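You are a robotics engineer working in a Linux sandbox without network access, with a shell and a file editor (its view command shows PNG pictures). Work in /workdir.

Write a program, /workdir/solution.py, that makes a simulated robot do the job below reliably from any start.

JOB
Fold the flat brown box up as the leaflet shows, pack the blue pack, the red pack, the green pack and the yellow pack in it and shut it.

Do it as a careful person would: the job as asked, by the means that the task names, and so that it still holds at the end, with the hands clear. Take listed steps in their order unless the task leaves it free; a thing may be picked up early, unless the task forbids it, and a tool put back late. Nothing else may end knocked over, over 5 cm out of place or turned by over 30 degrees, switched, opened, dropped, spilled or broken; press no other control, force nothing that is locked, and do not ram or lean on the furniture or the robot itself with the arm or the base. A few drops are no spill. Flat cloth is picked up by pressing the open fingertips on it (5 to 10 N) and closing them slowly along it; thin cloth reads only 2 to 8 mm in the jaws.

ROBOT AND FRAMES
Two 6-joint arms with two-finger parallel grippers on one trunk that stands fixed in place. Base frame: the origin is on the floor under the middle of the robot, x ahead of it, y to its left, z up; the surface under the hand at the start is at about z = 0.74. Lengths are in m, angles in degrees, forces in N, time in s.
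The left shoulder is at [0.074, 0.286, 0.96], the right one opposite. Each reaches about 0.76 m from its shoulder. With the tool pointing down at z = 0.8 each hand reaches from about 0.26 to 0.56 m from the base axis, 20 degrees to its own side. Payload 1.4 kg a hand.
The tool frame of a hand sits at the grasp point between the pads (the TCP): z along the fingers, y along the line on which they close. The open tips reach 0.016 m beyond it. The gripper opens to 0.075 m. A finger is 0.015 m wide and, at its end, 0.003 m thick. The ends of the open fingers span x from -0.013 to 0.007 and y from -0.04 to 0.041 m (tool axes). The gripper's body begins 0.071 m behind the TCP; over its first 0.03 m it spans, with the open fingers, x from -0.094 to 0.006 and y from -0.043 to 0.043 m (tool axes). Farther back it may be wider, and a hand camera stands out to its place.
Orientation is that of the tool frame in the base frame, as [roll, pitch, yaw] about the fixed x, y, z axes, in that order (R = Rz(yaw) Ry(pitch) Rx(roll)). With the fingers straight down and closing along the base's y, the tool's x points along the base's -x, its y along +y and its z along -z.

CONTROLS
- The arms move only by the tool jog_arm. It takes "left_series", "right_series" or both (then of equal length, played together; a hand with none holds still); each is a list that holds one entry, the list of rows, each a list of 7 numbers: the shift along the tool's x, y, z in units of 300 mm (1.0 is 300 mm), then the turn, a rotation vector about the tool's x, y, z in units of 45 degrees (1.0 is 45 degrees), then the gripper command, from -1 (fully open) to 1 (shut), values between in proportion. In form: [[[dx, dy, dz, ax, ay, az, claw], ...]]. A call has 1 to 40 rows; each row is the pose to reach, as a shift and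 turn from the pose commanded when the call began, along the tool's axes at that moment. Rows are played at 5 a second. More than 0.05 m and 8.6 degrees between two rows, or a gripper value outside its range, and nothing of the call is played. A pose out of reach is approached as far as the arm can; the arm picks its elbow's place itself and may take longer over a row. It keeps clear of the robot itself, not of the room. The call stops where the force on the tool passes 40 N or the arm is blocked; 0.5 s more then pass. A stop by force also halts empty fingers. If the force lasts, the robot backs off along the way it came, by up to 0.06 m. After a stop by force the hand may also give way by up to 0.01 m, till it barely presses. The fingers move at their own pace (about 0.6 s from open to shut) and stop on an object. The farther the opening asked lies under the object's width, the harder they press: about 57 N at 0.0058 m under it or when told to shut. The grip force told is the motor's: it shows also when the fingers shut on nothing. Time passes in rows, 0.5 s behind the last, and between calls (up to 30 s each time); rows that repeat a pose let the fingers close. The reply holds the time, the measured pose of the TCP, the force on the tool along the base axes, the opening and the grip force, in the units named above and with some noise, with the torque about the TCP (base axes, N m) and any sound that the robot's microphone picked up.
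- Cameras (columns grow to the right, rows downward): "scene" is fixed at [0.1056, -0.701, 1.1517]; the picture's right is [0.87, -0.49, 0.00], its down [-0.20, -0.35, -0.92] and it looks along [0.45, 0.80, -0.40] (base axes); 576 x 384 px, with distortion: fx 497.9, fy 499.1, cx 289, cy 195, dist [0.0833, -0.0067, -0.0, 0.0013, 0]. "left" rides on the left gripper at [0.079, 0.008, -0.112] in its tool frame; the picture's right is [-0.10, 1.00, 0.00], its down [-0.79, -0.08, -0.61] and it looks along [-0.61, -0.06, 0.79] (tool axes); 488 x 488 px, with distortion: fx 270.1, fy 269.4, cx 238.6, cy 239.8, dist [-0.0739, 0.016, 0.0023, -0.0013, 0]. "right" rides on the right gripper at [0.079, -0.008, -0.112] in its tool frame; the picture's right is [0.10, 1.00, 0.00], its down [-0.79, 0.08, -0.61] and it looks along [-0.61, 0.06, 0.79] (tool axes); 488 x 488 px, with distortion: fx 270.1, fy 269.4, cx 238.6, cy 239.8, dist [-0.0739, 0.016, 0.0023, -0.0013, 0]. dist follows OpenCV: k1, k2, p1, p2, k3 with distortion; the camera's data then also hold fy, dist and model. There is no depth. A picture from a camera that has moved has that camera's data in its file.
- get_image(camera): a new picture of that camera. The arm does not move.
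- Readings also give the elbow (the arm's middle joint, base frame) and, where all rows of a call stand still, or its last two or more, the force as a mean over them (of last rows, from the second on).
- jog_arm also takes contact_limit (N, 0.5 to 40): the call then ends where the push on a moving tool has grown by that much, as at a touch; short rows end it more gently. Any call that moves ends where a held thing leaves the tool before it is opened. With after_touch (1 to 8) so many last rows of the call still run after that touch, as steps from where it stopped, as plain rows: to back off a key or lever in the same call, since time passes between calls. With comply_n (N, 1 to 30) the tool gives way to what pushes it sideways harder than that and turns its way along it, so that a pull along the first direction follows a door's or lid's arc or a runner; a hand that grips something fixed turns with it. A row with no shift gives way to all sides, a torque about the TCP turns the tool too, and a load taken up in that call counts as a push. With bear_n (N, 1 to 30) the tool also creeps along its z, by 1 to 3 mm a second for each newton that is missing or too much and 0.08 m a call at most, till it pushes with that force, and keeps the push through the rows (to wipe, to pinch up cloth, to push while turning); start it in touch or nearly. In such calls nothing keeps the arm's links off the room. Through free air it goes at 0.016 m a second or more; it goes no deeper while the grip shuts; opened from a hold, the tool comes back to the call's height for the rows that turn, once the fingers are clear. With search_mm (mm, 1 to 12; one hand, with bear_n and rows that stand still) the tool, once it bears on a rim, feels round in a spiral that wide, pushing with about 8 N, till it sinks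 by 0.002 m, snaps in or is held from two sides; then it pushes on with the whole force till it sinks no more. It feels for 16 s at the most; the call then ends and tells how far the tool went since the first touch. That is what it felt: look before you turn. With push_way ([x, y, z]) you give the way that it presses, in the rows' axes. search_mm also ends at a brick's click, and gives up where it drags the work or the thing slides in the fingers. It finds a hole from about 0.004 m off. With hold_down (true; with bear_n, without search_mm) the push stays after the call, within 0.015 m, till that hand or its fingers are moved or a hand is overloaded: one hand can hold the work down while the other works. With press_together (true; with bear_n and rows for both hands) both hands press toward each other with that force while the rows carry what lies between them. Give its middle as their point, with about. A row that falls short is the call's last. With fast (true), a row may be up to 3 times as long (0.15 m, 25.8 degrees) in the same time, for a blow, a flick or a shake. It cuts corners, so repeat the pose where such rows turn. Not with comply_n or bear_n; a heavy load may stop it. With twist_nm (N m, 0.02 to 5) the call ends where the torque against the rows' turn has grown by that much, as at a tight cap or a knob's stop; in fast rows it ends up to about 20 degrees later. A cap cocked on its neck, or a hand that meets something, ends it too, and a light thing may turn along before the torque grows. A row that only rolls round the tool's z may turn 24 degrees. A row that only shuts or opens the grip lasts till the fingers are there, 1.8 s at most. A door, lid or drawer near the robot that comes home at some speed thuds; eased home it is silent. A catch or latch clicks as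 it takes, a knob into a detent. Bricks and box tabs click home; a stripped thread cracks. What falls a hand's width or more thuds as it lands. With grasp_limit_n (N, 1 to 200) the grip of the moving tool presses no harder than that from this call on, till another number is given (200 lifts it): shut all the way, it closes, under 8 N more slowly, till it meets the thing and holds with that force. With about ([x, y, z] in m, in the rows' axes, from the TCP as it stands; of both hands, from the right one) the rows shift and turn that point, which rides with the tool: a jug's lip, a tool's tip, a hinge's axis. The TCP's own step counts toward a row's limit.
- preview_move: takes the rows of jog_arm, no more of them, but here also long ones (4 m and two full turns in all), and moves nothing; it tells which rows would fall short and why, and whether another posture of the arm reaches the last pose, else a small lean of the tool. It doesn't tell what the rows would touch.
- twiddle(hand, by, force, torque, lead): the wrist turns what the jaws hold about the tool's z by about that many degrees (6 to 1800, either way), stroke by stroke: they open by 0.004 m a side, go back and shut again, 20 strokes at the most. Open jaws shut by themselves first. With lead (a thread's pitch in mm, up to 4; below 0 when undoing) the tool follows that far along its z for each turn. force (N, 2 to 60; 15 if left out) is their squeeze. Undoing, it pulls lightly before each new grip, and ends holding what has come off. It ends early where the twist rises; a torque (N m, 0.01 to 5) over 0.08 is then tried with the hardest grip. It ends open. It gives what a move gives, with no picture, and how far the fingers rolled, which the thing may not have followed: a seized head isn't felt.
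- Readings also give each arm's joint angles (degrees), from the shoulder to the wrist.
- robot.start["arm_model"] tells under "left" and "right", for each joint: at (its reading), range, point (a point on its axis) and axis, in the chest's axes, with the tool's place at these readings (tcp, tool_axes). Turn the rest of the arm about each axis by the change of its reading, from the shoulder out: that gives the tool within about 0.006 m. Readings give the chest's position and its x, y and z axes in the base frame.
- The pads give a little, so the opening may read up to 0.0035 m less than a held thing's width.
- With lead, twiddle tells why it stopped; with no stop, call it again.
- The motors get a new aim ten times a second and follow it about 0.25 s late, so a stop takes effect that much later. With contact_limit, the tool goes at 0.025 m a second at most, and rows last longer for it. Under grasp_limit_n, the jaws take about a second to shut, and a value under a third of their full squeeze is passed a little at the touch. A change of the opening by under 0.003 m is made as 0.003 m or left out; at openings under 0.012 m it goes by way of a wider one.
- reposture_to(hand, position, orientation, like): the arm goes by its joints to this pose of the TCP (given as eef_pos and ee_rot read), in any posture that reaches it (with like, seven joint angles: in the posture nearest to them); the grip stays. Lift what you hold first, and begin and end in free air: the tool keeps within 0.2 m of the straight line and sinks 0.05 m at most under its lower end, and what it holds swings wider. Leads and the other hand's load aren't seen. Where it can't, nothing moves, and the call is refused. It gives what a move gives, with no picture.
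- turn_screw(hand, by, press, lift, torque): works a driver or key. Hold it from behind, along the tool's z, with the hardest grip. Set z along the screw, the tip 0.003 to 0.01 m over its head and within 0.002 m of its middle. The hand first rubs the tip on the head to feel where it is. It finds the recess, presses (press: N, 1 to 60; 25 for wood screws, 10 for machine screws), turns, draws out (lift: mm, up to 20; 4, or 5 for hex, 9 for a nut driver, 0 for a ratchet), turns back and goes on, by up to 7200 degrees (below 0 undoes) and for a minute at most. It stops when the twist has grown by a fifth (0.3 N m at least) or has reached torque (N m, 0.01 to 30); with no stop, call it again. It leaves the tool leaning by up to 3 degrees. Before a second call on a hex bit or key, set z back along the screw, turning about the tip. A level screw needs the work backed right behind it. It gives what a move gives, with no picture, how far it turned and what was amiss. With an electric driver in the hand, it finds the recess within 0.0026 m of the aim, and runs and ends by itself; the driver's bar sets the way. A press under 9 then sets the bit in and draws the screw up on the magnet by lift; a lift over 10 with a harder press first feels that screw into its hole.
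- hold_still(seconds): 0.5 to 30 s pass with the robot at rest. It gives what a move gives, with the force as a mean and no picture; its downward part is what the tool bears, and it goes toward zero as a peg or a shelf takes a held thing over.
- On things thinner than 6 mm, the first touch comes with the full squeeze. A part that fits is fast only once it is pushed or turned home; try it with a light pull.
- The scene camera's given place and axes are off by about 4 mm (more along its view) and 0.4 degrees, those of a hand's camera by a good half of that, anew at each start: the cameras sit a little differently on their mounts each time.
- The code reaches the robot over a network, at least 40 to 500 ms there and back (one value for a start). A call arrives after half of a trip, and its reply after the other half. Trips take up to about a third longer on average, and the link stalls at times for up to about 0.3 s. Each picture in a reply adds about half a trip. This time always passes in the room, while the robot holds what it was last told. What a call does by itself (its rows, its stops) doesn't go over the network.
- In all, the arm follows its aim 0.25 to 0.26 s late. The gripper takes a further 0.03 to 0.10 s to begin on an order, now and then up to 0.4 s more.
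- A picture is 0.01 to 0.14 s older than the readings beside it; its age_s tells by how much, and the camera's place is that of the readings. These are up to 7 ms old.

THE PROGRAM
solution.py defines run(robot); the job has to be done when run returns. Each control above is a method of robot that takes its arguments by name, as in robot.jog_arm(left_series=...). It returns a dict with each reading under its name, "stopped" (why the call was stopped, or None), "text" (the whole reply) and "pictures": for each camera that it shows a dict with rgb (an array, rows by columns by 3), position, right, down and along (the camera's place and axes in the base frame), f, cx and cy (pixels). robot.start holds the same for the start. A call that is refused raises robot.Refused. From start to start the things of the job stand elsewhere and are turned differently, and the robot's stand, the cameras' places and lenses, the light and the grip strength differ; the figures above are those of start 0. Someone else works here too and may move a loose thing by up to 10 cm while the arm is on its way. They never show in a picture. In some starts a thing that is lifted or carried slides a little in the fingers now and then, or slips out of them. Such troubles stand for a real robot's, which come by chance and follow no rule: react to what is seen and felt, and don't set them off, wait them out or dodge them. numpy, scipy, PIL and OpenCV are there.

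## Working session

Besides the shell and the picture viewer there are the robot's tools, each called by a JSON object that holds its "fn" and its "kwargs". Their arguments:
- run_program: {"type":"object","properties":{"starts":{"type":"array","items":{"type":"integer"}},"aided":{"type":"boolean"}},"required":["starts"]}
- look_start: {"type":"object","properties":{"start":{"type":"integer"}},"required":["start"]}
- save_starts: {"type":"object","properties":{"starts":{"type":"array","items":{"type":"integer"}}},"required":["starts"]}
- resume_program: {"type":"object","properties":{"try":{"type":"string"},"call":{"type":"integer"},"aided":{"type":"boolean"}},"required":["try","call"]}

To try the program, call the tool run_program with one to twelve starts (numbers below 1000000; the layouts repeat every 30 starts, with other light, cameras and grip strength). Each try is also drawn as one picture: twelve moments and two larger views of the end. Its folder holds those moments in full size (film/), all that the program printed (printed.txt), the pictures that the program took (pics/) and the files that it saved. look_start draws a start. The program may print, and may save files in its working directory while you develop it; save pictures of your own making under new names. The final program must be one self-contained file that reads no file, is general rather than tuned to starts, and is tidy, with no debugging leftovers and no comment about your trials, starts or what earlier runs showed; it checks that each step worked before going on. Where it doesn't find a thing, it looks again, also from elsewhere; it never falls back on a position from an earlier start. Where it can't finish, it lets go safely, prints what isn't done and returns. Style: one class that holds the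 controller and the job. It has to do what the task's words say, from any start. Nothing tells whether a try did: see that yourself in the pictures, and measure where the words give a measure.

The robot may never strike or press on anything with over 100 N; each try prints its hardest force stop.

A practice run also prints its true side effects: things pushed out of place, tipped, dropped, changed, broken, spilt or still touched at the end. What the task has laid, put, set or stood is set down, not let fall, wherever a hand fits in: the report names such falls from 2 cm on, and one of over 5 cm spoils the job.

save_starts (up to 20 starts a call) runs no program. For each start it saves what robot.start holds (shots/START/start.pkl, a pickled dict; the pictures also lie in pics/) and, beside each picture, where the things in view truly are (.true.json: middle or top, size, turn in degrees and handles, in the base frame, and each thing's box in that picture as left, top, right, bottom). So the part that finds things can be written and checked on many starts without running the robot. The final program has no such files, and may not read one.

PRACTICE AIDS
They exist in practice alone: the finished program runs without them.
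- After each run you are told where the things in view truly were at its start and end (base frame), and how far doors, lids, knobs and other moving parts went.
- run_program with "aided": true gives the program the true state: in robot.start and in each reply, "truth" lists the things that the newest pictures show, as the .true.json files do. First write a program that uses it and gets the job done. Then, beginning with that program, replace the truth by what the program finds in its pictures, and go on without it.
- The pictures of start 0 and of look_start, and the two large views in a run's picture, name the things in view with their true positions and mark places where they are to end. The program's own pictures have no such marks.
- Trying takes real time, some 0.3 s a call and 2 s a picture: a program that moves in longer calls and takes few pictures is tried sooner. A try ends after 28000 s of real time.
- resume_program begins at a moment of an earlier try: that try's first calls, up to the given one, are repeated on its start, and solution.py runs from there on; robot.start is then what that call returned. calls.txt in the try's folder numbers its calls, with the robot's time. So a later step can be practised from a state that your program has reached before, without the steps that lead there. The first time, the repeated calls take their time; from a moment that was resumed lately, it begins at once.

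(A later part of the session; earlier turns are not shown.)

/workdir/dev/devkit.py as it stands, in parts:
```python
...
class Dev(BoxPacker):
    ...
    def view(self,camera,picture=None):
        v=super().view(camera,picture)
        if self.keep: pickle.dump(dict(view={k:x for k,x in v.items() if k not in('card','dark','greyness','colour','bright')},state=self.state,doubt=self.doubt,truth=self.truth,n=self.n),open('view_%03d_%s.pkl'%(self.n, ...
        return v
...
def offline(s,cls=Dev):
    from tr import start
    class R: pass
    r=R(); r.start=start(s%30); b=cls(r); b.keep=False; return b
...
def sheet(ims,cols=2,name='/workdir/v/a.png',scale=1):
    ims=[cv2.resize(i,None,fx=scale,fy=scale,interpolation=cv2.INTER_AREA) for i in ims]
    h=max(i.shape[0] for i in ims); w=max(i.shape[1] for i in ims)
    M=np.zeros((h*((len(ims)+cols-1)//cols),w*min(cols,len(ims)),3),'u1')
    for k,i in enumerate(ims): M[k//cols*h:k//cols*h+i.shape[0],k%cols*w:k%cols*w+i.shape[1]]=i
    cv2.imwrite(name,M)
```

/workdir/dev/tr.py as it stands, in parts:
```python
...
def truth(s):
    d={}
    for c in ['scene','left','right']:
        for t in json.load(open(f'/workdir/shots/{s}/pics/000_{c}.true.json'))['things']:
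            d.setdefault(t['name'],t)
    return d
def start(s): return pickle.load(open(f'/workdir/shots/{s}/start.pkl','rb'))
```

```bash
cd /workdir && sed -n 720,980p dev/core.py; cat dev/devkit.py; cat solution.py; cat o; cat dev/mont.py dev/tr.py
```

```text
        least = (inside + CARD) * sin(furthest) / sin(furthest - most)
        ways = self.land(hand, site, inside, .065, press)
        ways += [self.straddle(site, inside, -3, .066, 0, max(least, .043), press, .5)] * 4
        ways += [self.straddle(site, inside, tilt, .066 - tilt * .0003, 0, least, press, 1, min(pull, tilt / 2))
                 for tilt in np.linspace(3, most, 7)]
        self.move(**{hand: ways}, hold=5, degrees=7, grasp_limit_n=squeeze)
        self.note(hand, 'top')
        ways = [self.straddle(site, inside, most, width, press=18)
                for width in np.linspace(self.opening(hand), WIDE, 5)[1:]]
        self.move(**{hand: ways + [self.straddle(site, inside, most / 2, press=10), self.straddle(site, inside, 5),
                                   self.straddle(site, inside, 0, lift=.06)]}, hold=1)

    def flatten(self, hand, name, press=27):
        """Fold a raised flap right over, so that it stays upright when let go."""
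        site, _ = self.site(hand, name)
        length = CREASES[name][1]
        inside = min(.069 - length * cos(self.fold(name)), length + .008)
        last = inside - .026
        ways = self.land(hand, site, inside, .06, press)
        ways += [self.straddle(site, inside, 24, width, press=press, pull=3) for width in np.linspace(WIDE, last, 11)]
        self.move(**{hand: ways}, hold=2, grasp_limit_n=25)
        self.note(hand, 'closed')
        for tilt in (16,) if 'side' in name else (16, 8, 2):
            self.move(**{hand: self.straddle(site, inside, tilt, last, press=press, share=.3, pull=4)},
                      hold=12 if 'side' in name else 3)
            self.note(hand, 'flat')
        ways = [self.straddle(site, inside, 24, width, press=20) for width in (last, .035, .05, .065, WIDE)]
        self.move(**{hand: ways + [self.straddle(site, inside, 10, press=10), self.straddle(site, inside, 0),
                                   self.straddle(site, inside, 0, lift=.06)]}, hold=1)

    def crease(self, hand, name, goal, furthest=180):
        """Fold a flap, no further than furthest, till it stays up at the goal angle when let go."""
        self.swing(hand, *self.straddle(self.site(hand, name)[0], .024, 0, lift=.07)[:3])
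        flattened = 0
        self.bent |= {name} | {flap for flap in FLAPS if PANELS[flap][0] == name}
        if name == 'inner wall':
            self.state[FOLD['wall top']] = np.radians(7)
        for _ in range(9):
            if furthest < 180:
                self.attempt(self.pinch, hand, name, furthest + 8 * flattened)
                flattened += self.fold(name) > goal * .6
            elif self.fold(name) < 48:
                self.attempt(self.pinch, hand, name)
            else:
                flattened += self.attempt(self.flatten, hand, name)
            self.survey(hand, [name])
            self.note(hand, 'measured')
            if self.fold(name) > goal or flattened > 1:
                return
        raise Trouble('the %s does not stay up' % name)

    # ---------------------------------------------------------------- ears

    def sweep(self, hand, name, anchors, path, press=22):
        """Stand on the card with one fingertip and swing an ear round with the other."""
        end, outward = PANELS[name][1], PANELS[PANELS[name][0]][1]
        sense = -np.cross(outward, end)[2]

        def waypoint(point, lift=0., load=0.):
            span = self.at(*(outward * point[0] + end * point[1] + Z * 4.2)) - stand
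            width, across = min(np.linalg.norm(span), WIDE), unit(unit(span) + Z * .055)
            axes = turn(across * sense, point[2]) @ tool_axes(np.cross(across, np.cross(across, Z)), across * sense)
            return (stand + across * width / 2 + Z * lift, axes, width,
                    np.r_[-load * Z, np.cross(-across * width / 2, -load * Z)])

        for anchor in anchors:
            stand = self.at(*(outward * anchor[0] + end * anchor[1] + Z * 4.2))
            if all(self.posture(hand, *waypoint(point)[:2], margin=.05) is not None for point in path):
                break
        self.swing(hand, *waypoint(path[0], .065)[:3])
        self.move(**{hand: [waypoint(path[0], lift) for lift in (.06, .05, .04, .03, .02, .01)]})
        ways = [waypoint(path[0], lift) for lift in (.006, .003, 0)] + [waypoint(path[0], 0, press)]
        for a, b in zip(path, path[1:]):
            ways += [waypoint(point, 0, press) for point in np.linspace(a, b, 4)[1:]]
        self.move(**{hand: ways}, hold=10, grasp_limit_n=14)
        self.note(hand, 'swept')
        ways = [waypoint(point, 0, press) for point in path[:0:-1]]
        self.move(**{hand: ways + [waypoint(path[1]), waypoint(path[1], .06), (None, None, WIDE)]}, hold=2)

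    def fold_ear(self, hand, name, goal=72):
        for _ in range(5):
            if self.fold(name) < 32:
                self.square(hand, PANELS[name][0])
            anchors, path = SECOND_SWEEP if self.fold(name) > 32 else FIRST_SWEEP
            self.attempt(self.sweep, hand, name, anchors, path[int(self.fold(name) > 65):None if goal > 80 else 6])
            self.survey(hand, [name])
            self.note(hand, 'measured')
            if self.fold(name) > goal:
                return
        raise Trouble('the %s does not stay folded in' % name)

    def square(self, hand, side):
        """Set a side upright again that leans out."""
        if self.fold(side) < 78:
            self.attempt(self.slide, hand, side, np.zeros(3), 0)
            self.survey(hand, [side])
            self.note(hand, 'measured')

    # ---------------------------------------------------------------- moving the box on the table

    def stance(self, hand, places, along, across, leans=(0, 10, 20, 30)):
        """Tool axes near the wanted ones with which a hand reaches all the places."""
        away = unit((places[0] - self.arm[hand]['points'][0]) * [1, 1, 0])
        for lean in leans:
            for way in across:
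                axes = tool_axes(turn(np.cross(away, Z), lean) @ along, way)
                if all(self.posture(hand, place, axes, margin=.1) is not None for place in places):
                    return axes
        raise Trouble('the %s hand does not reach %s' % (hand, places[0].round(3)))

    def slide(self, hand, side, shift, angle):
        """Take the box by a side and slide it over the table, turning it about its middle."""
        centre, outward = self.at(0, 0), PANELS[side][1]
        spin = turn(Z, angle)
        for lean, flip in [(lean, flip) for lean in (0, 12, -12, 24, -24) for flip in (1, -1)]:
            grip = self.at(*(outward * 97.5 + Z * 20))
            axes = turn(self.way(X), lean) @ tool_axes(-Z, flip * self.way(X))
            end = centre + shift + spin @ (grip - centre)
            ways = [(grip + Z * .05, axes), (grip, axes), (end - Y * shift[1] / 2, spin @ axes), (end, spin @ axes)]
            if all(self.posture(hand, *way, margin=.15) is not None for way in ways):
                break
        self.swing(hand, *ways[0], .06)
        self.move(**{hand: ways[1]}, step=.012)
        self.move(**{hand: (None, None, 0)}, hold=7, grasp_limit_n=30)
        self.note(hand, 'gripped')
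        self.move(**{hand: ways[2:]}, step=.015, degrees=4, hold=1)
        self.note(hand, 'slid')
        self.move(**{hand: [(None, None, .06), (None,), (end + Z * .07, None, WIDE)]})
        self.state[BOX] += shift[0], shift[1], np.radians(angle)

    def bring(self, y, slack=.02):
        """Slide the box square to the robot, to its place for the work that comes next."""
        for _ in range(4):
            shift = np.array([self.station, y, TABLE]) - self.at(0, 0)
            angle = (90 - np.degrees(self.state[BOX][2])) % 180 - 90
            if abs(shift[0]) < .014 and abs(shift[1]) < slack and abs(angle) < 5:
                return
            self.attempt(self.slide, 'left', self.near + ' side', shift, angle)
            self.survey('left', [self.near + ' side'])
            self.note('left', 'measured')
        raise Trouble('the box does not slide into place')

    # ---------------------------------------------------------------- the front wall

    def pin(self, hand, x, y, way, press=14, lean=35, across=None):
        """Hold the floor down with the fingertips, the hand leaning one way."""
        spot = self.at(x, y, 3)
        along = -cos(lean) * Z - sin(lean) * way
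        across = way if across is None else across
        axes = self.stance(hand, [spot + Z * .07, spot], along, (across, -across))
        self.swing(hand, spot + Z * .08, axes, .004)
        self.move(**{hand: [(spot + Z * lift,) for lift in (.07, .012, .006, .002)]
                     + [(spot, None, None, press * (.06 * X - Z))]}, step=.012, hold=1)

    def roll(self, hand, place=0):
        """Lift the front wall by its far end, curl that over the ears and squeeze the two walls together."""
        def waypoint(out, up, tilt, width, push=0., press=0., opening=None):
            outward = self.way(-Y)
            across = cos(tilt) * outward - sin(tilt) * Z
            axes = turn(across, lean) @ tool_axes(-sin(tilt) * outward - cos(tilt) * Z, flip * across)
            force = -push * outward - press * Z
            return (self.at(place, -74 - out, up) + across * width / 2, axes, width if opening is None else opening,
                    np.r_[force, np.cross(-across * width / 2, force)])

        for lean, flip in [(lean * sign, flip) for lean in (25, 32) for sign in (1, -1) for flip in (1, -1)]:
            if all(self.posture(hand, *waypoint(*way)[:2], margin=.1) is not None
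                   for way in ((110, 5, 40, .003), (-14, 64, 30, .04), (-8, 20, 0, .01))):
                break
        self.swing(hand, *waypoint(110, 70, 40, .003)[:3], hold=2)
        self.move(**{hand: [waypoint(110, 20, 40, .003), waypoint(108, 6, 40, .003)]}, step=.012)
        self.note(hand, 'down')
        self.move(**{hand: [waypoint(*way) for way in (
            (85, 7, 40, .003, 1, -1), (78, 15, 40, .003, 2, -2), (69, 28, 40, .003, 2.5, -2), (58, 41, 38, .01, 2.5, -2),
            (42, 53, 34, .03, 2, -1), (22, 62, 30, .046, 2, 0), (2, 66, 28, .05, 2, 0))]}, step=.006)
        self.note(hand, 'lifted')
        for way in ((-10, 66, 26, .05, 2, 3), (-18, 59, 26, .05, 0, 7), (-22, 47, 24, .048, -1, 9), (-21, 36, 18, .042, -1.5, 9),
                    (-18, 26, 10, .034, -1.5, 8), (-13, 20, 3, .024, -1, 6)):
            self.move(**{hand: waypoint(*way)}, step=.006, degrees=3, hold=2, grasp_limit_n=40)
            self.note(hand, 'roll')
        self.move(**{hand: waypoint(-7, 18, 0, .009, 0, 5, 0)}, hold=7)
        self.note(hand, 'squeezed')
        self.mark('squeezed')

    # ---------------------------------------------------------------- the back wall and the lid

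    def on_lid(self, wall, lid, x, out, depth):
        """A point out along the lid and depth inside it (mm), with the lid's length and inward ways."""
        along = cos(wall + lid) * self.way(Y) + sin(wall + lid) * Z
        inward = np.cross(self.way(X), along)
        hinge = self.at(x, 74 + 45 * cos(wall), 1.5 + 45 * sin(wall))
        return hinge + (along * out + inward * depth) / 1000, along, inward

    def lift_back(self, hand):
        """Take the lid by a wing close to its crease and swing the back wall upright with it."""
        def waypoint(wall, push=0., opening=None, lift=0):
            point, _, inward = self.on_lid(wall, 0, 86, 48, 15 + lift)
            return point, turn(self.way(X), np.interp(wall, (0, 55, 92), (-10, 0, 35))) @ tool_axes(
                -Z, self.way(X)), opening, push * inward

        self.swing(hand, *waypoint(0, 0, .05, 60)[:3])
        self.move(**{hand: waypoint(0)}, step=.012)
        self.move(**{hand: (None, None, 0)}, hold=9, grasp_limit_n=10)
        self.move(**{hand: [waypoint(wall, 3.5) for wall in (*range(10, 90, 10), 92)]}, step=.008, hold=15)
        self.note(hand, 'upright')
        self.move(**{hand: [waypoint(80, 2), waypoint(65, 1), waypoint(52), (None, None, .04)]}, step=.01, hold=3)
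        self.move(**{hand: (self.pose(hand)[0] + Z * .11,)})

    def facing(self, hand, lean):
        """Tool axes for a hand that leans away from the front wall and closes across it."""
        return self.stance(hand, [self.at(0, -56, 57)], sin(lean) * self.way(Y) - cos(lean) * Z,
                           (self.way(Y), self.way(-Y)))

    def brace(self, hand):
        """Set one fingertip on the front wall and the other against it, so that the box stays put."""
        self.swing(hand, self.at(0, -95, 100), self.facing(hand, 42), .007)
        self.move(**{hand: [(self.at(0, -82, 75),), (self.at(0, -80, 53),), (self.at(0, -72, 49),),
                            (self.at(0, -72, 47), None, None, -14 * Z)]}, step=.008, hold=2, grasp_limit_n=40)

    def close_lid(self):
        """Push the lid over from behind with one hand while the other steers its flap inside."""
        def push(wall, lid, tilt, force=0., drag=0., out=65, off=0):
            point, along, inward = self.on_lid(wall, lid, 0, out, -3 - off)
            across = cos(tilt) * self.way(Y) - sin(tilt) * Z
            axes = turn(across, -.4 * tilt) @ tool_axes(np.cross(across, self.way(X)), across)
            return point, axes, .003, force * inward + drag * along

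        def tuck(y, z, force=0.):
            return self.at(0, y, z), self.facing('right', 25), .003, force * (self.way(Y) + .6 * Z)

        wall, lid = self.fold('back wall'), self.fold('lid')
        self.brace('right')
        self.note('right', 'braced')
        self.swing('left', *push(wall, lid, 35, out=185, off=25)[:3])
        self.move(left=[push(wall, lid, 45, out=150, off=20), push(wall, lid, 45, out=90, off=12)])
        self.move(left=[push(max(wall, 55), lid, 45, 1, out=72), push(max(wall, 75), lid + 3, 38, 2)]
                  + [push(90, angle, 22, 3, 1) for angle in np.linspace(lid + 10, max(lid + 10, 66), 4)], step=.008, hold=1)
        self.note('left', 'over')
        self.move(right=[(self.at(0, -76, 51), None, None, np.zeros(3)), (self.at(0, -108, 55),), tuck(-110, 68)], step=.01)
        self.note('right', 'before')
        self.move(left=[push(90, 66, 22, 3, 0), push(90, 68, 22, 7, 3)], right=[tuck(-76, 68), tuck(-57, 62, 5)], step=.005, hold=1)
        self.note('right', 'folded')
        self.move(left=push(90, 82, 22, 21, 3), right=tuck(-57, 54, 6), step=.003, hold=3)
        self.note('right', 'entered')
        self.move(left=[push(90, 82, 22, 12, 2), push(90, 84, 22, 9, 1), push(90, 91, 22, 11)],
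                  right=[tuck(-59, 55, 3), tuck(-72, 72), tuck(-110, 110)], step=.006, hold=3)
        self.note('left', 'pressed')
        self.move(left=[push(90, 90, 22), push(90, 90, 22, off=80)], step=.01)

    def find_box(self):
        views = [self.view(camera, picture) for camera, picture in self.robot.start['pictures'].items()]
        self.state[BOX] = .47, .12, 0
        self.search(views, .25, range(0, 360, 4))
        self.park('left')
        self.calibrate('right')
        self.park('right')
        self.calibrate('left')
        self.station = min(self.state[BOX][0], .43)
        self.near, self.far = HANDS if self.way(X)[0] > 0 else HANDS[::-1]
import sys,pickle,os,time,glob,json,copy
from core import *
np.set_printoptions(precision=4,suppress=True,linewidth=200)
def deg(a): return np.degrees(a).round(1)
def mm(a): return (np.asarray(a)*1e3).round(1)
def short(k): return ''.join(w[0] for w in k.split()).upper() if k!='lid' else 'LID'
class Dev(BoxPacker):
    n=0; truth={}; keep=True; spy=True; shares=None
    def call(self,control,**a):
        r=super().call(control,**a)
        if control!='preview_move': self.n+=1
        if r.get('truth'): self.truth={**self.truth,**{t['name'].replace('flat brown box ',''):dict(t,n=self.n) for t in r['truth']}}
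        if control not in('get_image','preview_move'):
            extra=[l for l in r['text'].split('\n') if not l.startswith(('t:','left_','right_','chest','left joints allow','right joints allow'))]
            if extra or r['stopped']: print('  call',self.n,r['stopped'],extra)
        return r
    def view(self,camera,picture=None):
        v=super().view(camera,picture)
        if self.keep: pickle.dump(dict(view={k:x for k,x in v.items() if k not in('card','dark','greyness','colour','bright')},state=self.state,doubt=self.doubt,truth=self.truth,n=self.n),open('view_%03d_%s.pkl'%(self.n,camera),'wb'))
        return v
    def mark(self,tag='',quiet=False):
        d={k:v for k,v in self.__dict__.items() if k!='robot'}; d['reading']={k:v for k,v in self.reading.items() if k not in('pictures','truth')}
        pickle.dump(d,open('mark_%03d.pkl'%self.n,'wb'))
        if not quiet: print('MARK',self.n,tag,'t',self.reading['t'])
    @classmethod
    def resume(cls,robot,run,n):
        s=cls.__new__(cls); s.__dict__.update(pickle.load(open(glob.glob('/workdir/runs/%s*/mark_%03d.pkl'%(run,n))[0],'rb'))); s.robot=robot; s.__dict__.setdefault('bent',set()); return s
    def angles(self,*cams):
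        n=self.n
        for c in cams: self.call('get_image',camera=c)
        T={k:t for k,t in self.truth.items() if t['n']>n or not cams}; b=T.get('flat brown box')
        print('   ',self.n,'true',b and (b['centre'],b['yaw'],b['tilt']),' '.join('%s %.0f'%(short(k),t['now']) for k,t in T.items() if 'now' in t and abs(t['now'])>.5))
    def take_truth(self,pose=True):
        b=self.truth['flat brown box']
        if pose: self.state[BOX]=b['centre'][0],b['centre'][1],np.radians(b['yaw'])
        for k in FLAPS:
            if k in self.truth: self.state[FOLD[k]]=np.radians(self.truth[k]['now'])
    def est(self): print('    est',self.shares,self.state[BOX][:2],deg(self.state[BOX][2]),' '.join('%s %.0f'%(short(k),self.fold(k)) for k in FLAPS if abs(self.fold(k))>.5))
    def local(self,p): R,t=self.frames()['floor']; return mm((p-t)@R)
    def show(self,h,tag=''):
        p,R=self.pose(h); c,C=self.pose(h,self.joints[h])
        print(tag,self.n,h[0],'tip',self.local(p),'err',mm((p-c)@self.frames()['floor'][0]),'rot',deg(rotation_vector(R@C.T)),'F',self.force(h).round(),'w',mm(self.opening(h)),'N',self.reading[h+'_finger_force'])
    def note(self,h,tag):
        if tag=='shares': self.shares=np.round(h,2); return
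        if tag=='trouble': print('  TROUBLE',self.n,h); return
        if tag=='measured': self.angles(); self.est(); self.mark(quiet=True); return
        self.show(h,tag)
        if self.spy: self.angles(h)
    def site(self,h,name):
        r=super().site(h,name); self.last_site=(self.local(r[0][0]),r[0][2:],r[1]); return r
    def draw(self,v,name=None):
        im=cv2.resize(v['rgb'][...,::-1],None,fx=2,fy=2,interpolation=cv2.INTER_CUBIC)
        px=self.edges(v,self.eye(v),self.state)[0]
        for p in px: cv2.circle(im,tuple(np.round((p*2+.5)*4).astype(int).tolist()),4,(0,0,255),-1,cv2.LINE_AA,2)
        if name: cv2.imwrite(name,im)
        return im
def offline(s,cls=Dev):
    from tr import start
    class R: pass
    r=R(); r.start=start(s%30); b=cls(r); b.keep=False; return b
def out(): sys.stdout=open('out.txt','w',buffering=1)

def load_view(b,path):
    d=pickle.load(open(path,'rb')); v=d['view']; keep=b.keep; b.keep=False
    w=BoxPacker.view(b,'scene',v); w.update(v); b.keep=keep
    return w,d
def sheet(ims,cols=2,name='/workdir/v/a.png',scale=1):
    ims=[cv2.resize(i,None,fx=scale,fy=scale,interpolation=cv2.INTER_AREA) for i in ims]
    h=max(i.shape[0] for i in ims); w=max(i.shape[1] for i in ims)
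    M=np.zeros((h*((len(ims)+cols-1)//cols),w*min(cols,len(ims)),3),'u1')
    for k,i in enumerate(ims): M[k//cols*h:k//cols*h+i.shape[0],k%cols*w:k%cols*w+i.shape[1]]=i
    cv2.imwrite(name,M)
import sys; sys.path.insert(0,'/workdir/dev')
from devkit import *
def run(robot):
    out(); b=Dev.resume(robot,'060_start14',349)
    b.close_lid()
    b.angles('scene','left'); b.call('hold_still',seconds=20); b.angles('scene','left'); b.mark('shut')
#!/bin/bash
for d in /workdir/runs/${1:-$(ls /workdir/runs | tail -1 | cut -c1-3)}*; do echo "#### $d"; cat $d/out.txt; tail -8 $d/printed.txt; done
#!/usr/bin/env python3
"""mont.py RUN pattern [cols] [scale] [slice]: montage of pictures of a run into v/a.png"""
import sys,glob,cv2,numpy as np,os
run=sorted(glob.glob('/workdir/runs/*'))[-1] if sys.argv[1]=='-' else glob.glob('/workdir/runs/%s*'%sys.argv[1])[0]
f=sorted(sum([glob.glob(run+'/'+p) for p in sys.argv[2].split(',')],[]))
cols=int(sys.argv[3]) if len(sys.argv)>3 else 4; sc=float(sys.argv[4]) if len(sys.argv)>4 else 1
if len(sys.argv)>5: f=eval('f[%s]'%sys.argv[5])
ims=[]
for x in f:
    im=cv2.imread(x); im=cv2.resize(im,None,fx=sc,fy=sc,interpolation=cv2.INTER_AREA if sc<1 else cv2.INTER_CUBIC)
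    cv2.putText(im,os.path.basename(x)[:-4],(4,16),0,.5,(0,255,255),1); ims.append(im)
h=max(i.shape[0] for i in ims); w=max(i.shape[1] for i in ims)
M=np.zeros((h*((len(ims)+cols-1)//cols),w*min(cols,len(ims)),3),'u1')
for k,i in enumerate(ims): M[k//cols*h:k//cols*h+i.shape[0],k%cols*w:k%cols*w+i.shape[1]]=i
cv2.imwrite('/workdir/v/a.png',M); print(run,len(ims),M.shape)
import json, numpy as np, pickle
def truth(s):
    d={}
    for c in ['scene','left','right']:
        for t in json.load(open(f'/workdir/shots/{s}/pics/000_{c}.true.json'))['things']:
            d.setdefault(t['name'],t)
    return d
def start(s): return pickle.load(open(f'/workdir/shots/{s}/start.pkl','rb'))
```

```bash
cd /workdir && cat > dev/p1.py <<'E'
import sys; sys.path.insert(0,'/workdir/dev')
from devkit import *
from tr import *
ims=[cv2.imread(f'/workdir/shots/{s}/pics/000_scene.png') for s in (14,10,21,27,26,8)]
sheet(ims,3)
for s in range(30):
    T=truth(s); b=T['flat brown box']
    print(s,'box',np.round(b['centre'][:2],2),round(b['yaw']),' | '.join('%s %.2f %.2f %4.0f'%(k[0],*T[k+' pack']['centre'][:2],T[k+' pack']['yaw']) if k+' pack' in T else k[0]+' ?' for k in('blue','red','green','yellow')),[ (k,np.round(t['centre'][:2],2).tolist()) for k,t in T.items() if 'leaf' in k])
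print(json.dumps(truth(14)['blue pack']))
E
python3 dev/p1.py
```

```text
0 box [0.48 0.07] 33 b 0.36 -0.26  114 | r 0.49 -0.22 -149 | g 0.66 -0.15   54 | y 0.74 -0.15  -45 []
1 box [0.41 0.14] 153 b 0.30 -0.24 -100 | r 0.54 -0.20  136 | g 0.42 -0.20  -67 | y 0.58 0.00 -115 []
2 box [0.48 0.09] -10 b 0.39 -0.18 -106 | r 0.36 -0.34  -83 | g 0.60 -0.23 -100 | y 0.59 -0.31 -106 []
3 box [0.46 0.15] -2 b 0.45 -0.10  168 | r 0.66 -0.18   59 | g 0.38 -0.20  -75 | y 0.55 -0.13 -102 []
4 box [0.49 0.01] 0 b 0.51 -0.31   86 | r 0.62 -0.31  153 | g 0.67 -0.18   29 | y 0.38 -0.21 -117 []
5 box [0.48 0.14] 23 b 0.40 -0.16 -110 | r 0.48 -0.24 -108 | g 0.58 -0.10   63 | y 0.57 -0.16 -110 []
6 box [0.38 0.16] -12 b 0.27 -0.10   66 | r 0.39 -0.21  -58 | g 0.49 -0.05   49 | y 0.51 -0.16  -35 []
7 box [0.5  0.14] 12 b 0.46 -0.26 -102 | r 0.35 -0.06  -95 | g 0.48 -0.12 -158 | y 0.36 -0.22  115 []
8 box [0.43 0.18] -7 b 0.69 -0.06   73 | r 0.50 -0.07   61 | g 0.53 -0.18  -70 | y 0.35 -0.22   70 []
9 box [0.48 0.09] 9 b 0.59 -0.18  123 | r 0.44 -0.23  -90 | g 0.59 -0.29  -20 | y 0.75 -0.25   48 []
10 box [0.41 0.23] -18 b 0.49 -0.09   86 | r 0.60 0.09  106 | g 0.38 -0.13   65 | y 0.59 -0.15 -103 []
11 box [0.5  0.16] -13 b 0.50 -0.14 -175 | r 0.36 -0.15 -110 | g 0.62 -0.15   86 | y 0.57 -0.06  -12 []
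12 box [0.43 0.06] -6 b 0.31 -0.26  132 | r 0.57 -0.11   68 | g 0.43 -0.22   37 | y 0.59 -0.31  161 []
13 box [0.48 0.09] -19 b 0.37 -0.18   73 | r 0.49 -0.18 -128 | g 0.64 -0.15  -13 | y 0.69 -0.08  136 []
14 box [0.4  0.09] -2 b 0.28 -0.30  -61 | r 0.46 -0.22   81 | g 0.32 -0.18  179 | y 0.39 -0.18   22 []
15 box [0.42 0.19] 30 b 0.53 -0.25  129 | r 0.48 -0.13    3 | g 0.48 -0.06   47 | y 0.33 -0.03   82 []
16 box [0.44 0.14] 46 b 0.53 -0.10 -129 | r 0.36 -0.17  -55 | g 0.48 -0.23   30 | y 0.64 -0.25  -26 []
17 box [0.44 0.08] 10 b 0.67 -0.13   75 | r 0.44 -0.14 -161 | g 0.53 -0.23  -23 | y 0.30 -0.16   62 []
18 box [0.53 0.17] 43 b 0.48 -0.21  -79 | r 0.64 -0.15 -145 | g 0.42 -0.02 -106 | y 0.53 -0.32  162 []
19 box [0.39 0.08] 19 b 0.36 -0.34   23 | r 0.34 -0.23   98 | g 0.55 -0.21  -35 | y 0.51 -0.09    0 []
20 box [0.46 0.17] -16 b 0.66 -0.07  -72 | r 0.44 -0.05  -20 | g 0.51 -0.13 -161 | y 0.46 -0.20 -112 []
21 box [0.53 0.22] 21 b 0.30 -0.05   72 | r 0.38 -0.14    9 | g 0.50 -0.01 -155 | y 0.36 0.04   78 []
22 box [0.45 0.22] -10 b 0.42 -0.02 -114 | r 0.45 -0.12   -6 | g 0.55 -0.02 -137 | y 0.62 -0.14  158 []
23 box [0.5  0.15] -172 b 0.51 -0.23 -163 | r 0.44 -0.33   69 | g 0.68 -0.32  -90 | y 0.62 -0.19   38 []
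24 box [ 0.48 -0.01] 3 b 0.46 -0.29  171 | r 0.33 -0.28   31 | g 0.48 -0.23   -2 | y 0.57 -0.37   16 []
25 box [0.47 0.16] -21 b 0.36 -0.06 -115 | r 0.36 -0.22  -84 | g 0.45 -0.24 -105 | y 0.59 -0.14  142 []
26 box [0.54 0.18] 30 b 0.75 -0.10   84 | r 0.41 -0.07  -83 | g 0.60 -0.14  157 | y 0.66 -0.03 -105 []
27 box [0.51 0.25] -11 b 0.43 0.04   -4 | r 0.49 -0.21  166 | g 0.58 -0.01  101 | y 0.67 -0.05  -38 []
28 box [0.43 0.21] 3 b 0.32 -0.19  106 | r 0.44 -0.18 -152 | g 0.30 -0.04 -111 | y 0.60 -0.06 -155 []
29 box [0.45 0.06] -30 b 0.55 -0.32  -20 | r 0.49 -0.21   27 | g 0.62 -0.08 -121 | y 0.61 -0.22   80 []
{"name": "blue pack", "centre": [0.277, -0.298, 0.755], "size": [0.096, 0.031, 0.031], "yaw": -61.0, "tilt": 0, "foot_top_z": [0.74, 0.771], "box": [277, 266, 324, 302]}
```

View /workdir/v/a.png

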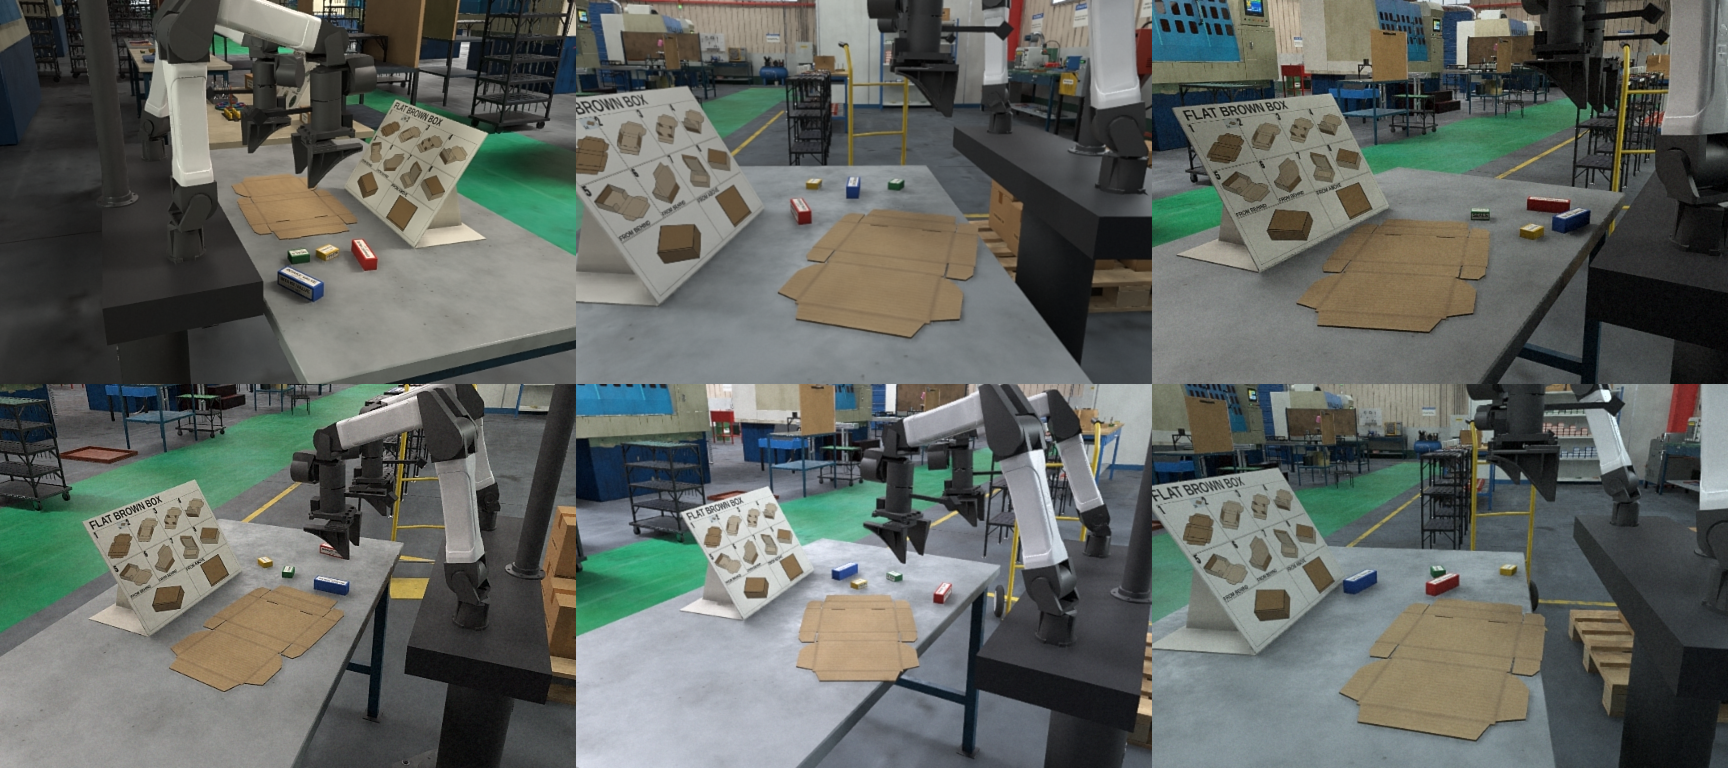

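```bash
cd /workdir && cat > dev/p2.py <<'E'
import sys; sys.path.insert(0,'/workdir/dev')
from devkit import *
from tr import *
ims=[]
for s in range(30):
    im=cv2.imread(f'/workdir/shots/{s}/pics/000_right.png')
    for t in json.load(open(f'/workdir/shots/{s}/pics/000_right.true.json'))['things']:
        if 'pack' in t['name']:
            l,u,r,d=t['box']; c=((l+r)//2,(u+d)//2)
            p=cv2.getRectSubPix(im,(100,100),c); p=cv2.resize(p,None,fx=1.6,fy=1.6); cv2.putText(p,str(s),(2,12),0,.45,(255,255,255)); ims.append(p)
print(len(ims))
sheet(ims[:60],10)
E
python3 dev/p2.py
```

```text
Traceback (most recent call last):
  File "/workdir/dev/p2.py", line 9, in <module>
    l,u,r,d=t['box']; c=((l+r)//2,(u+d)//2)
            ~^^^^^^^
KeyError: 'box'
```

View /workdir/v/a.png

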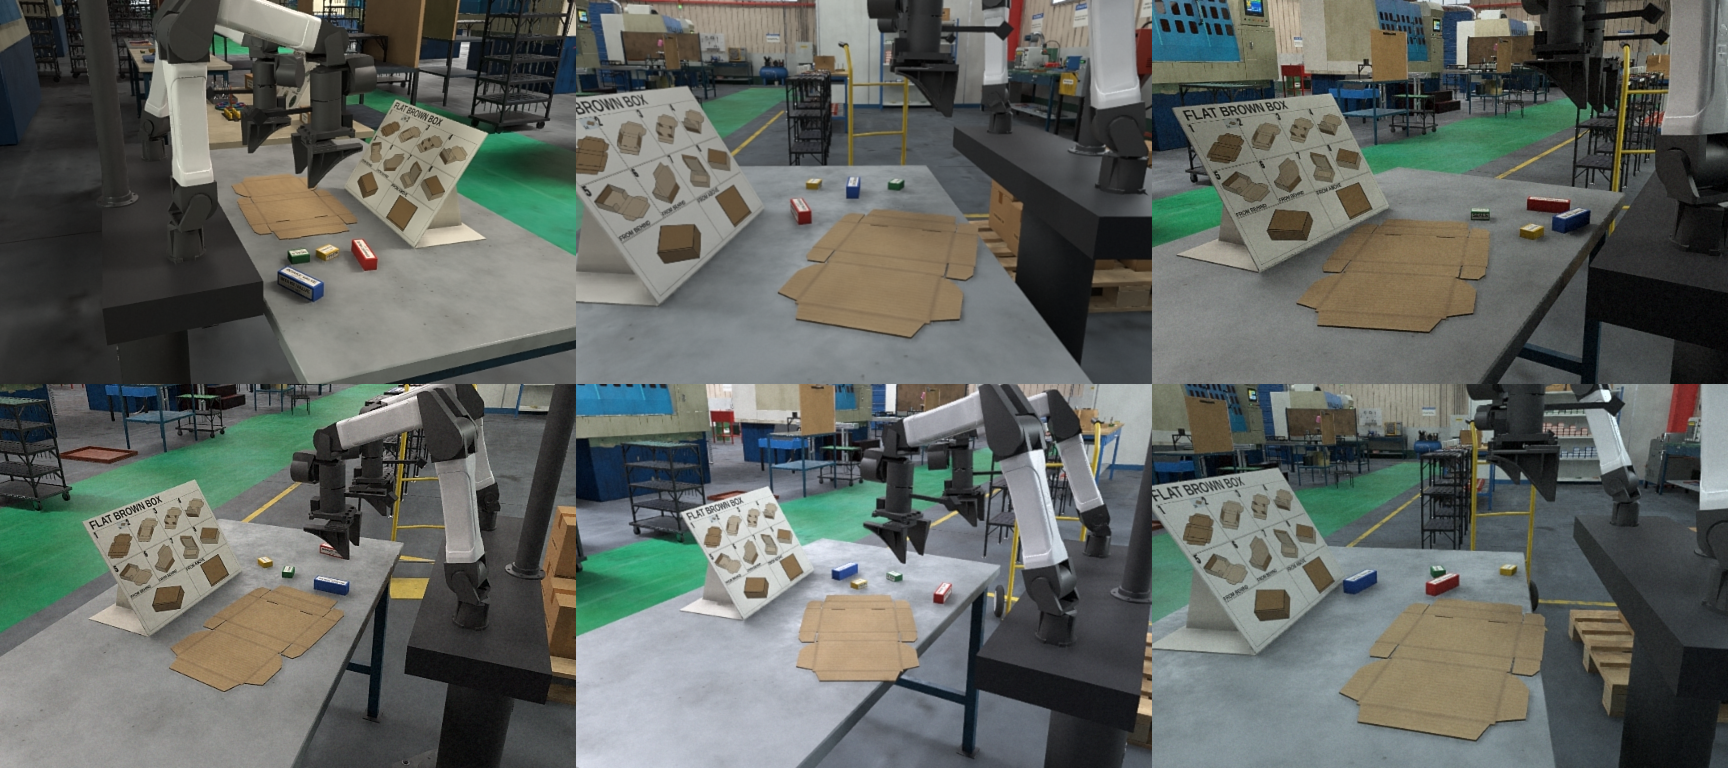

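```bash
cd /workdir && sed -i "s/if 'pack' in t\['name'\]:/if 'pack' in t['name'] and 'box' in t:/" dev/p2.py && python3 dev/p2.py
```

```text
114
```

View /workdir/v/a.png

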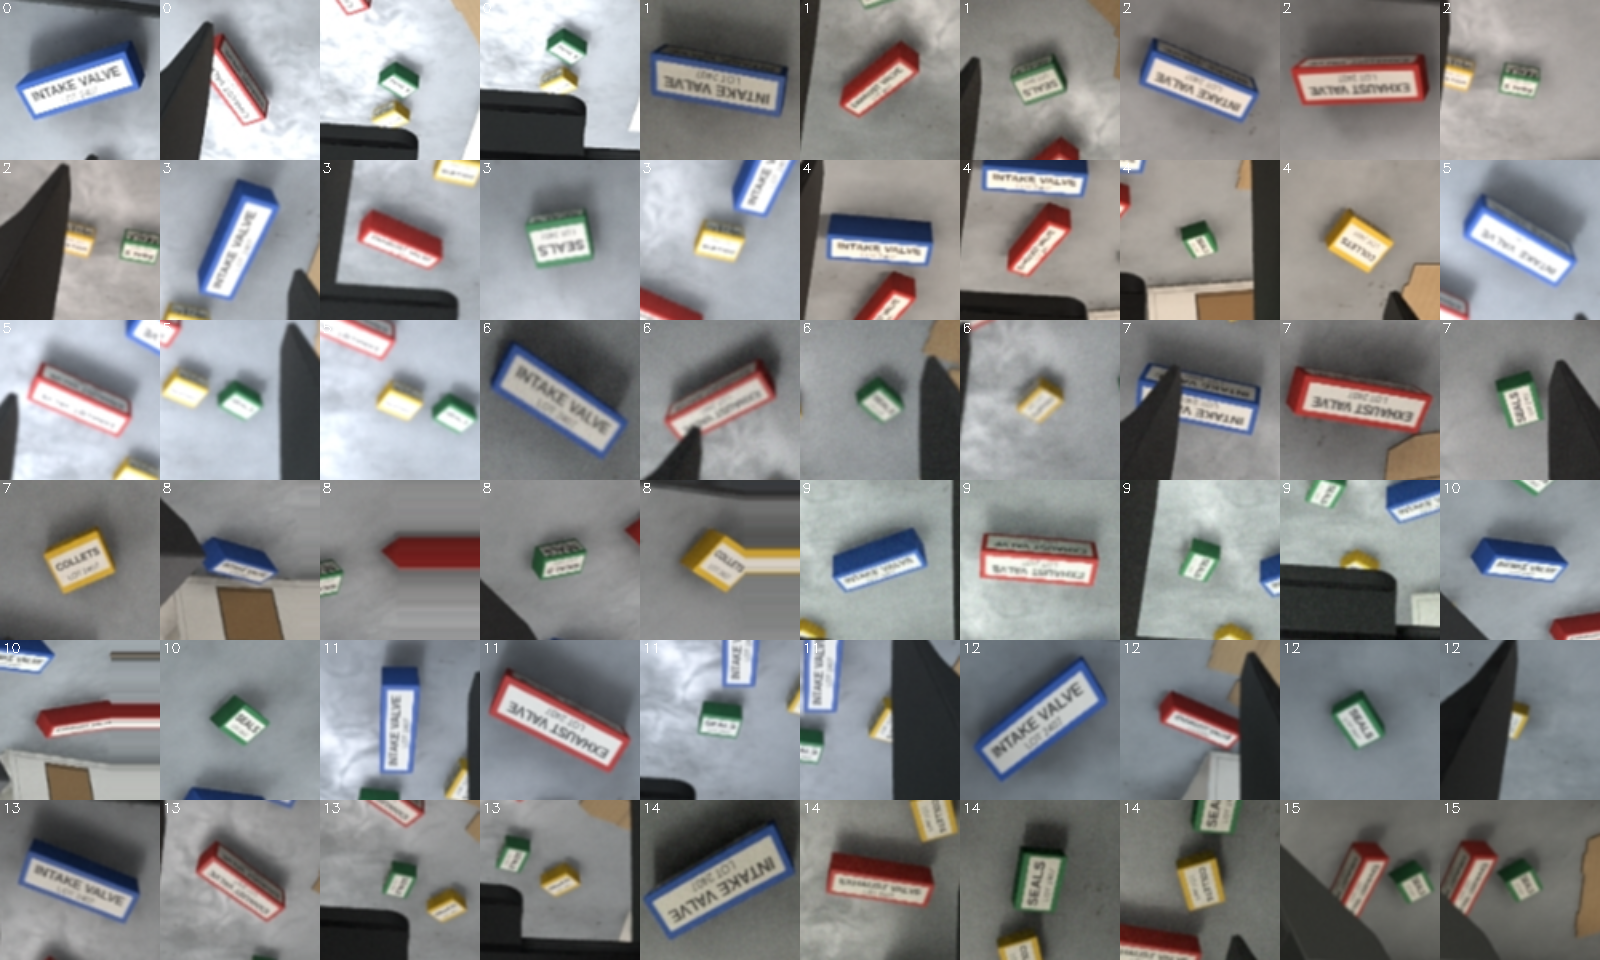

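```bash
cd /workdir && cat > dev/p3.py <<'E'
import sys; sys.path.insert(0,'/workdir/dev')
from devkit import *
from tr import *
import matplotlib; matplotlib.use('Agg')
E
python3 dev/p3.py 2>&1 | tail -1
cat > dev/p3.py <<'E'
import sys; sys.path.insert(0,'/workdir/dev')
from devkit import *
from tr import *
col={'blue':(255,80,0),'red':(0,0,255),'green':(0,200,0),'yellow':(0,220,220),'card':(120,120,120)}
P=np.full((500,1440,3),255,'u1')
rng=np.random.default_rng(0)
for s in range(30):
    b=offline(s)
    for cam in('right','scene','left'):
        v=b.view(cam,b.robot.start['pictures'][cam])
        hsv=cv2.cvtColor(v['colour']/255,cv2.COLOR_RGB2HSV)
        sat=np.ptp(v['colour'],axis=2)/(v['colour'].max(2)+15)
        used=np.zeros(sat.shape,bool); pts=[]
        for t in json.load(open(f'/workdir/shots/{s}/pics/000_{cam}.true.json'))['things']:
            if 'pack' in t['name'] and 'box' in t and cam!='left':
                l,u,r,d=t['box']; m=np.zeros(sat.shape,bool); m[max(u,0):d,max(l,0):r]=1; used|=cv2.dilate(m.astype('u1'),np.ones((7,7)))>0
                pts.append((t['name'].split()[0],m&(sat>.1),60))
        if cam=='left': pts.append(('card',(sat>.1)&~used&(cv2.erode(v['card'],np.ones((1,1)))>0),500))
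        for k,m,n in pts:
            h,q=hsv[...,0][m],sat[m]
            for i in rng.permutation(len(h))[:n]: cv2.circle(P,(int(((h[i]+40)%360)*4),int(499-q[i]*499)),1,col[k],-1)
for h in range(-40,320,20): cv2.putText(P,str(h),((h+40)*4,495),0,.4,(0,0,0)); cv2.line(P,((h+40)*4,470),((h+40)*4,480),(0,0,0))
for q in np.arange(.1,1,.1): cv2.putText(P,'%.1f'%q,(1400,int(499-q*499)),0,.4,(0,0,0))
cv2.imwrite('/workdir/v/a.png',P)
E
python3 dev/p3.py
```

```text
ModuleNotFoundError: No module named 'matplotlib'
```

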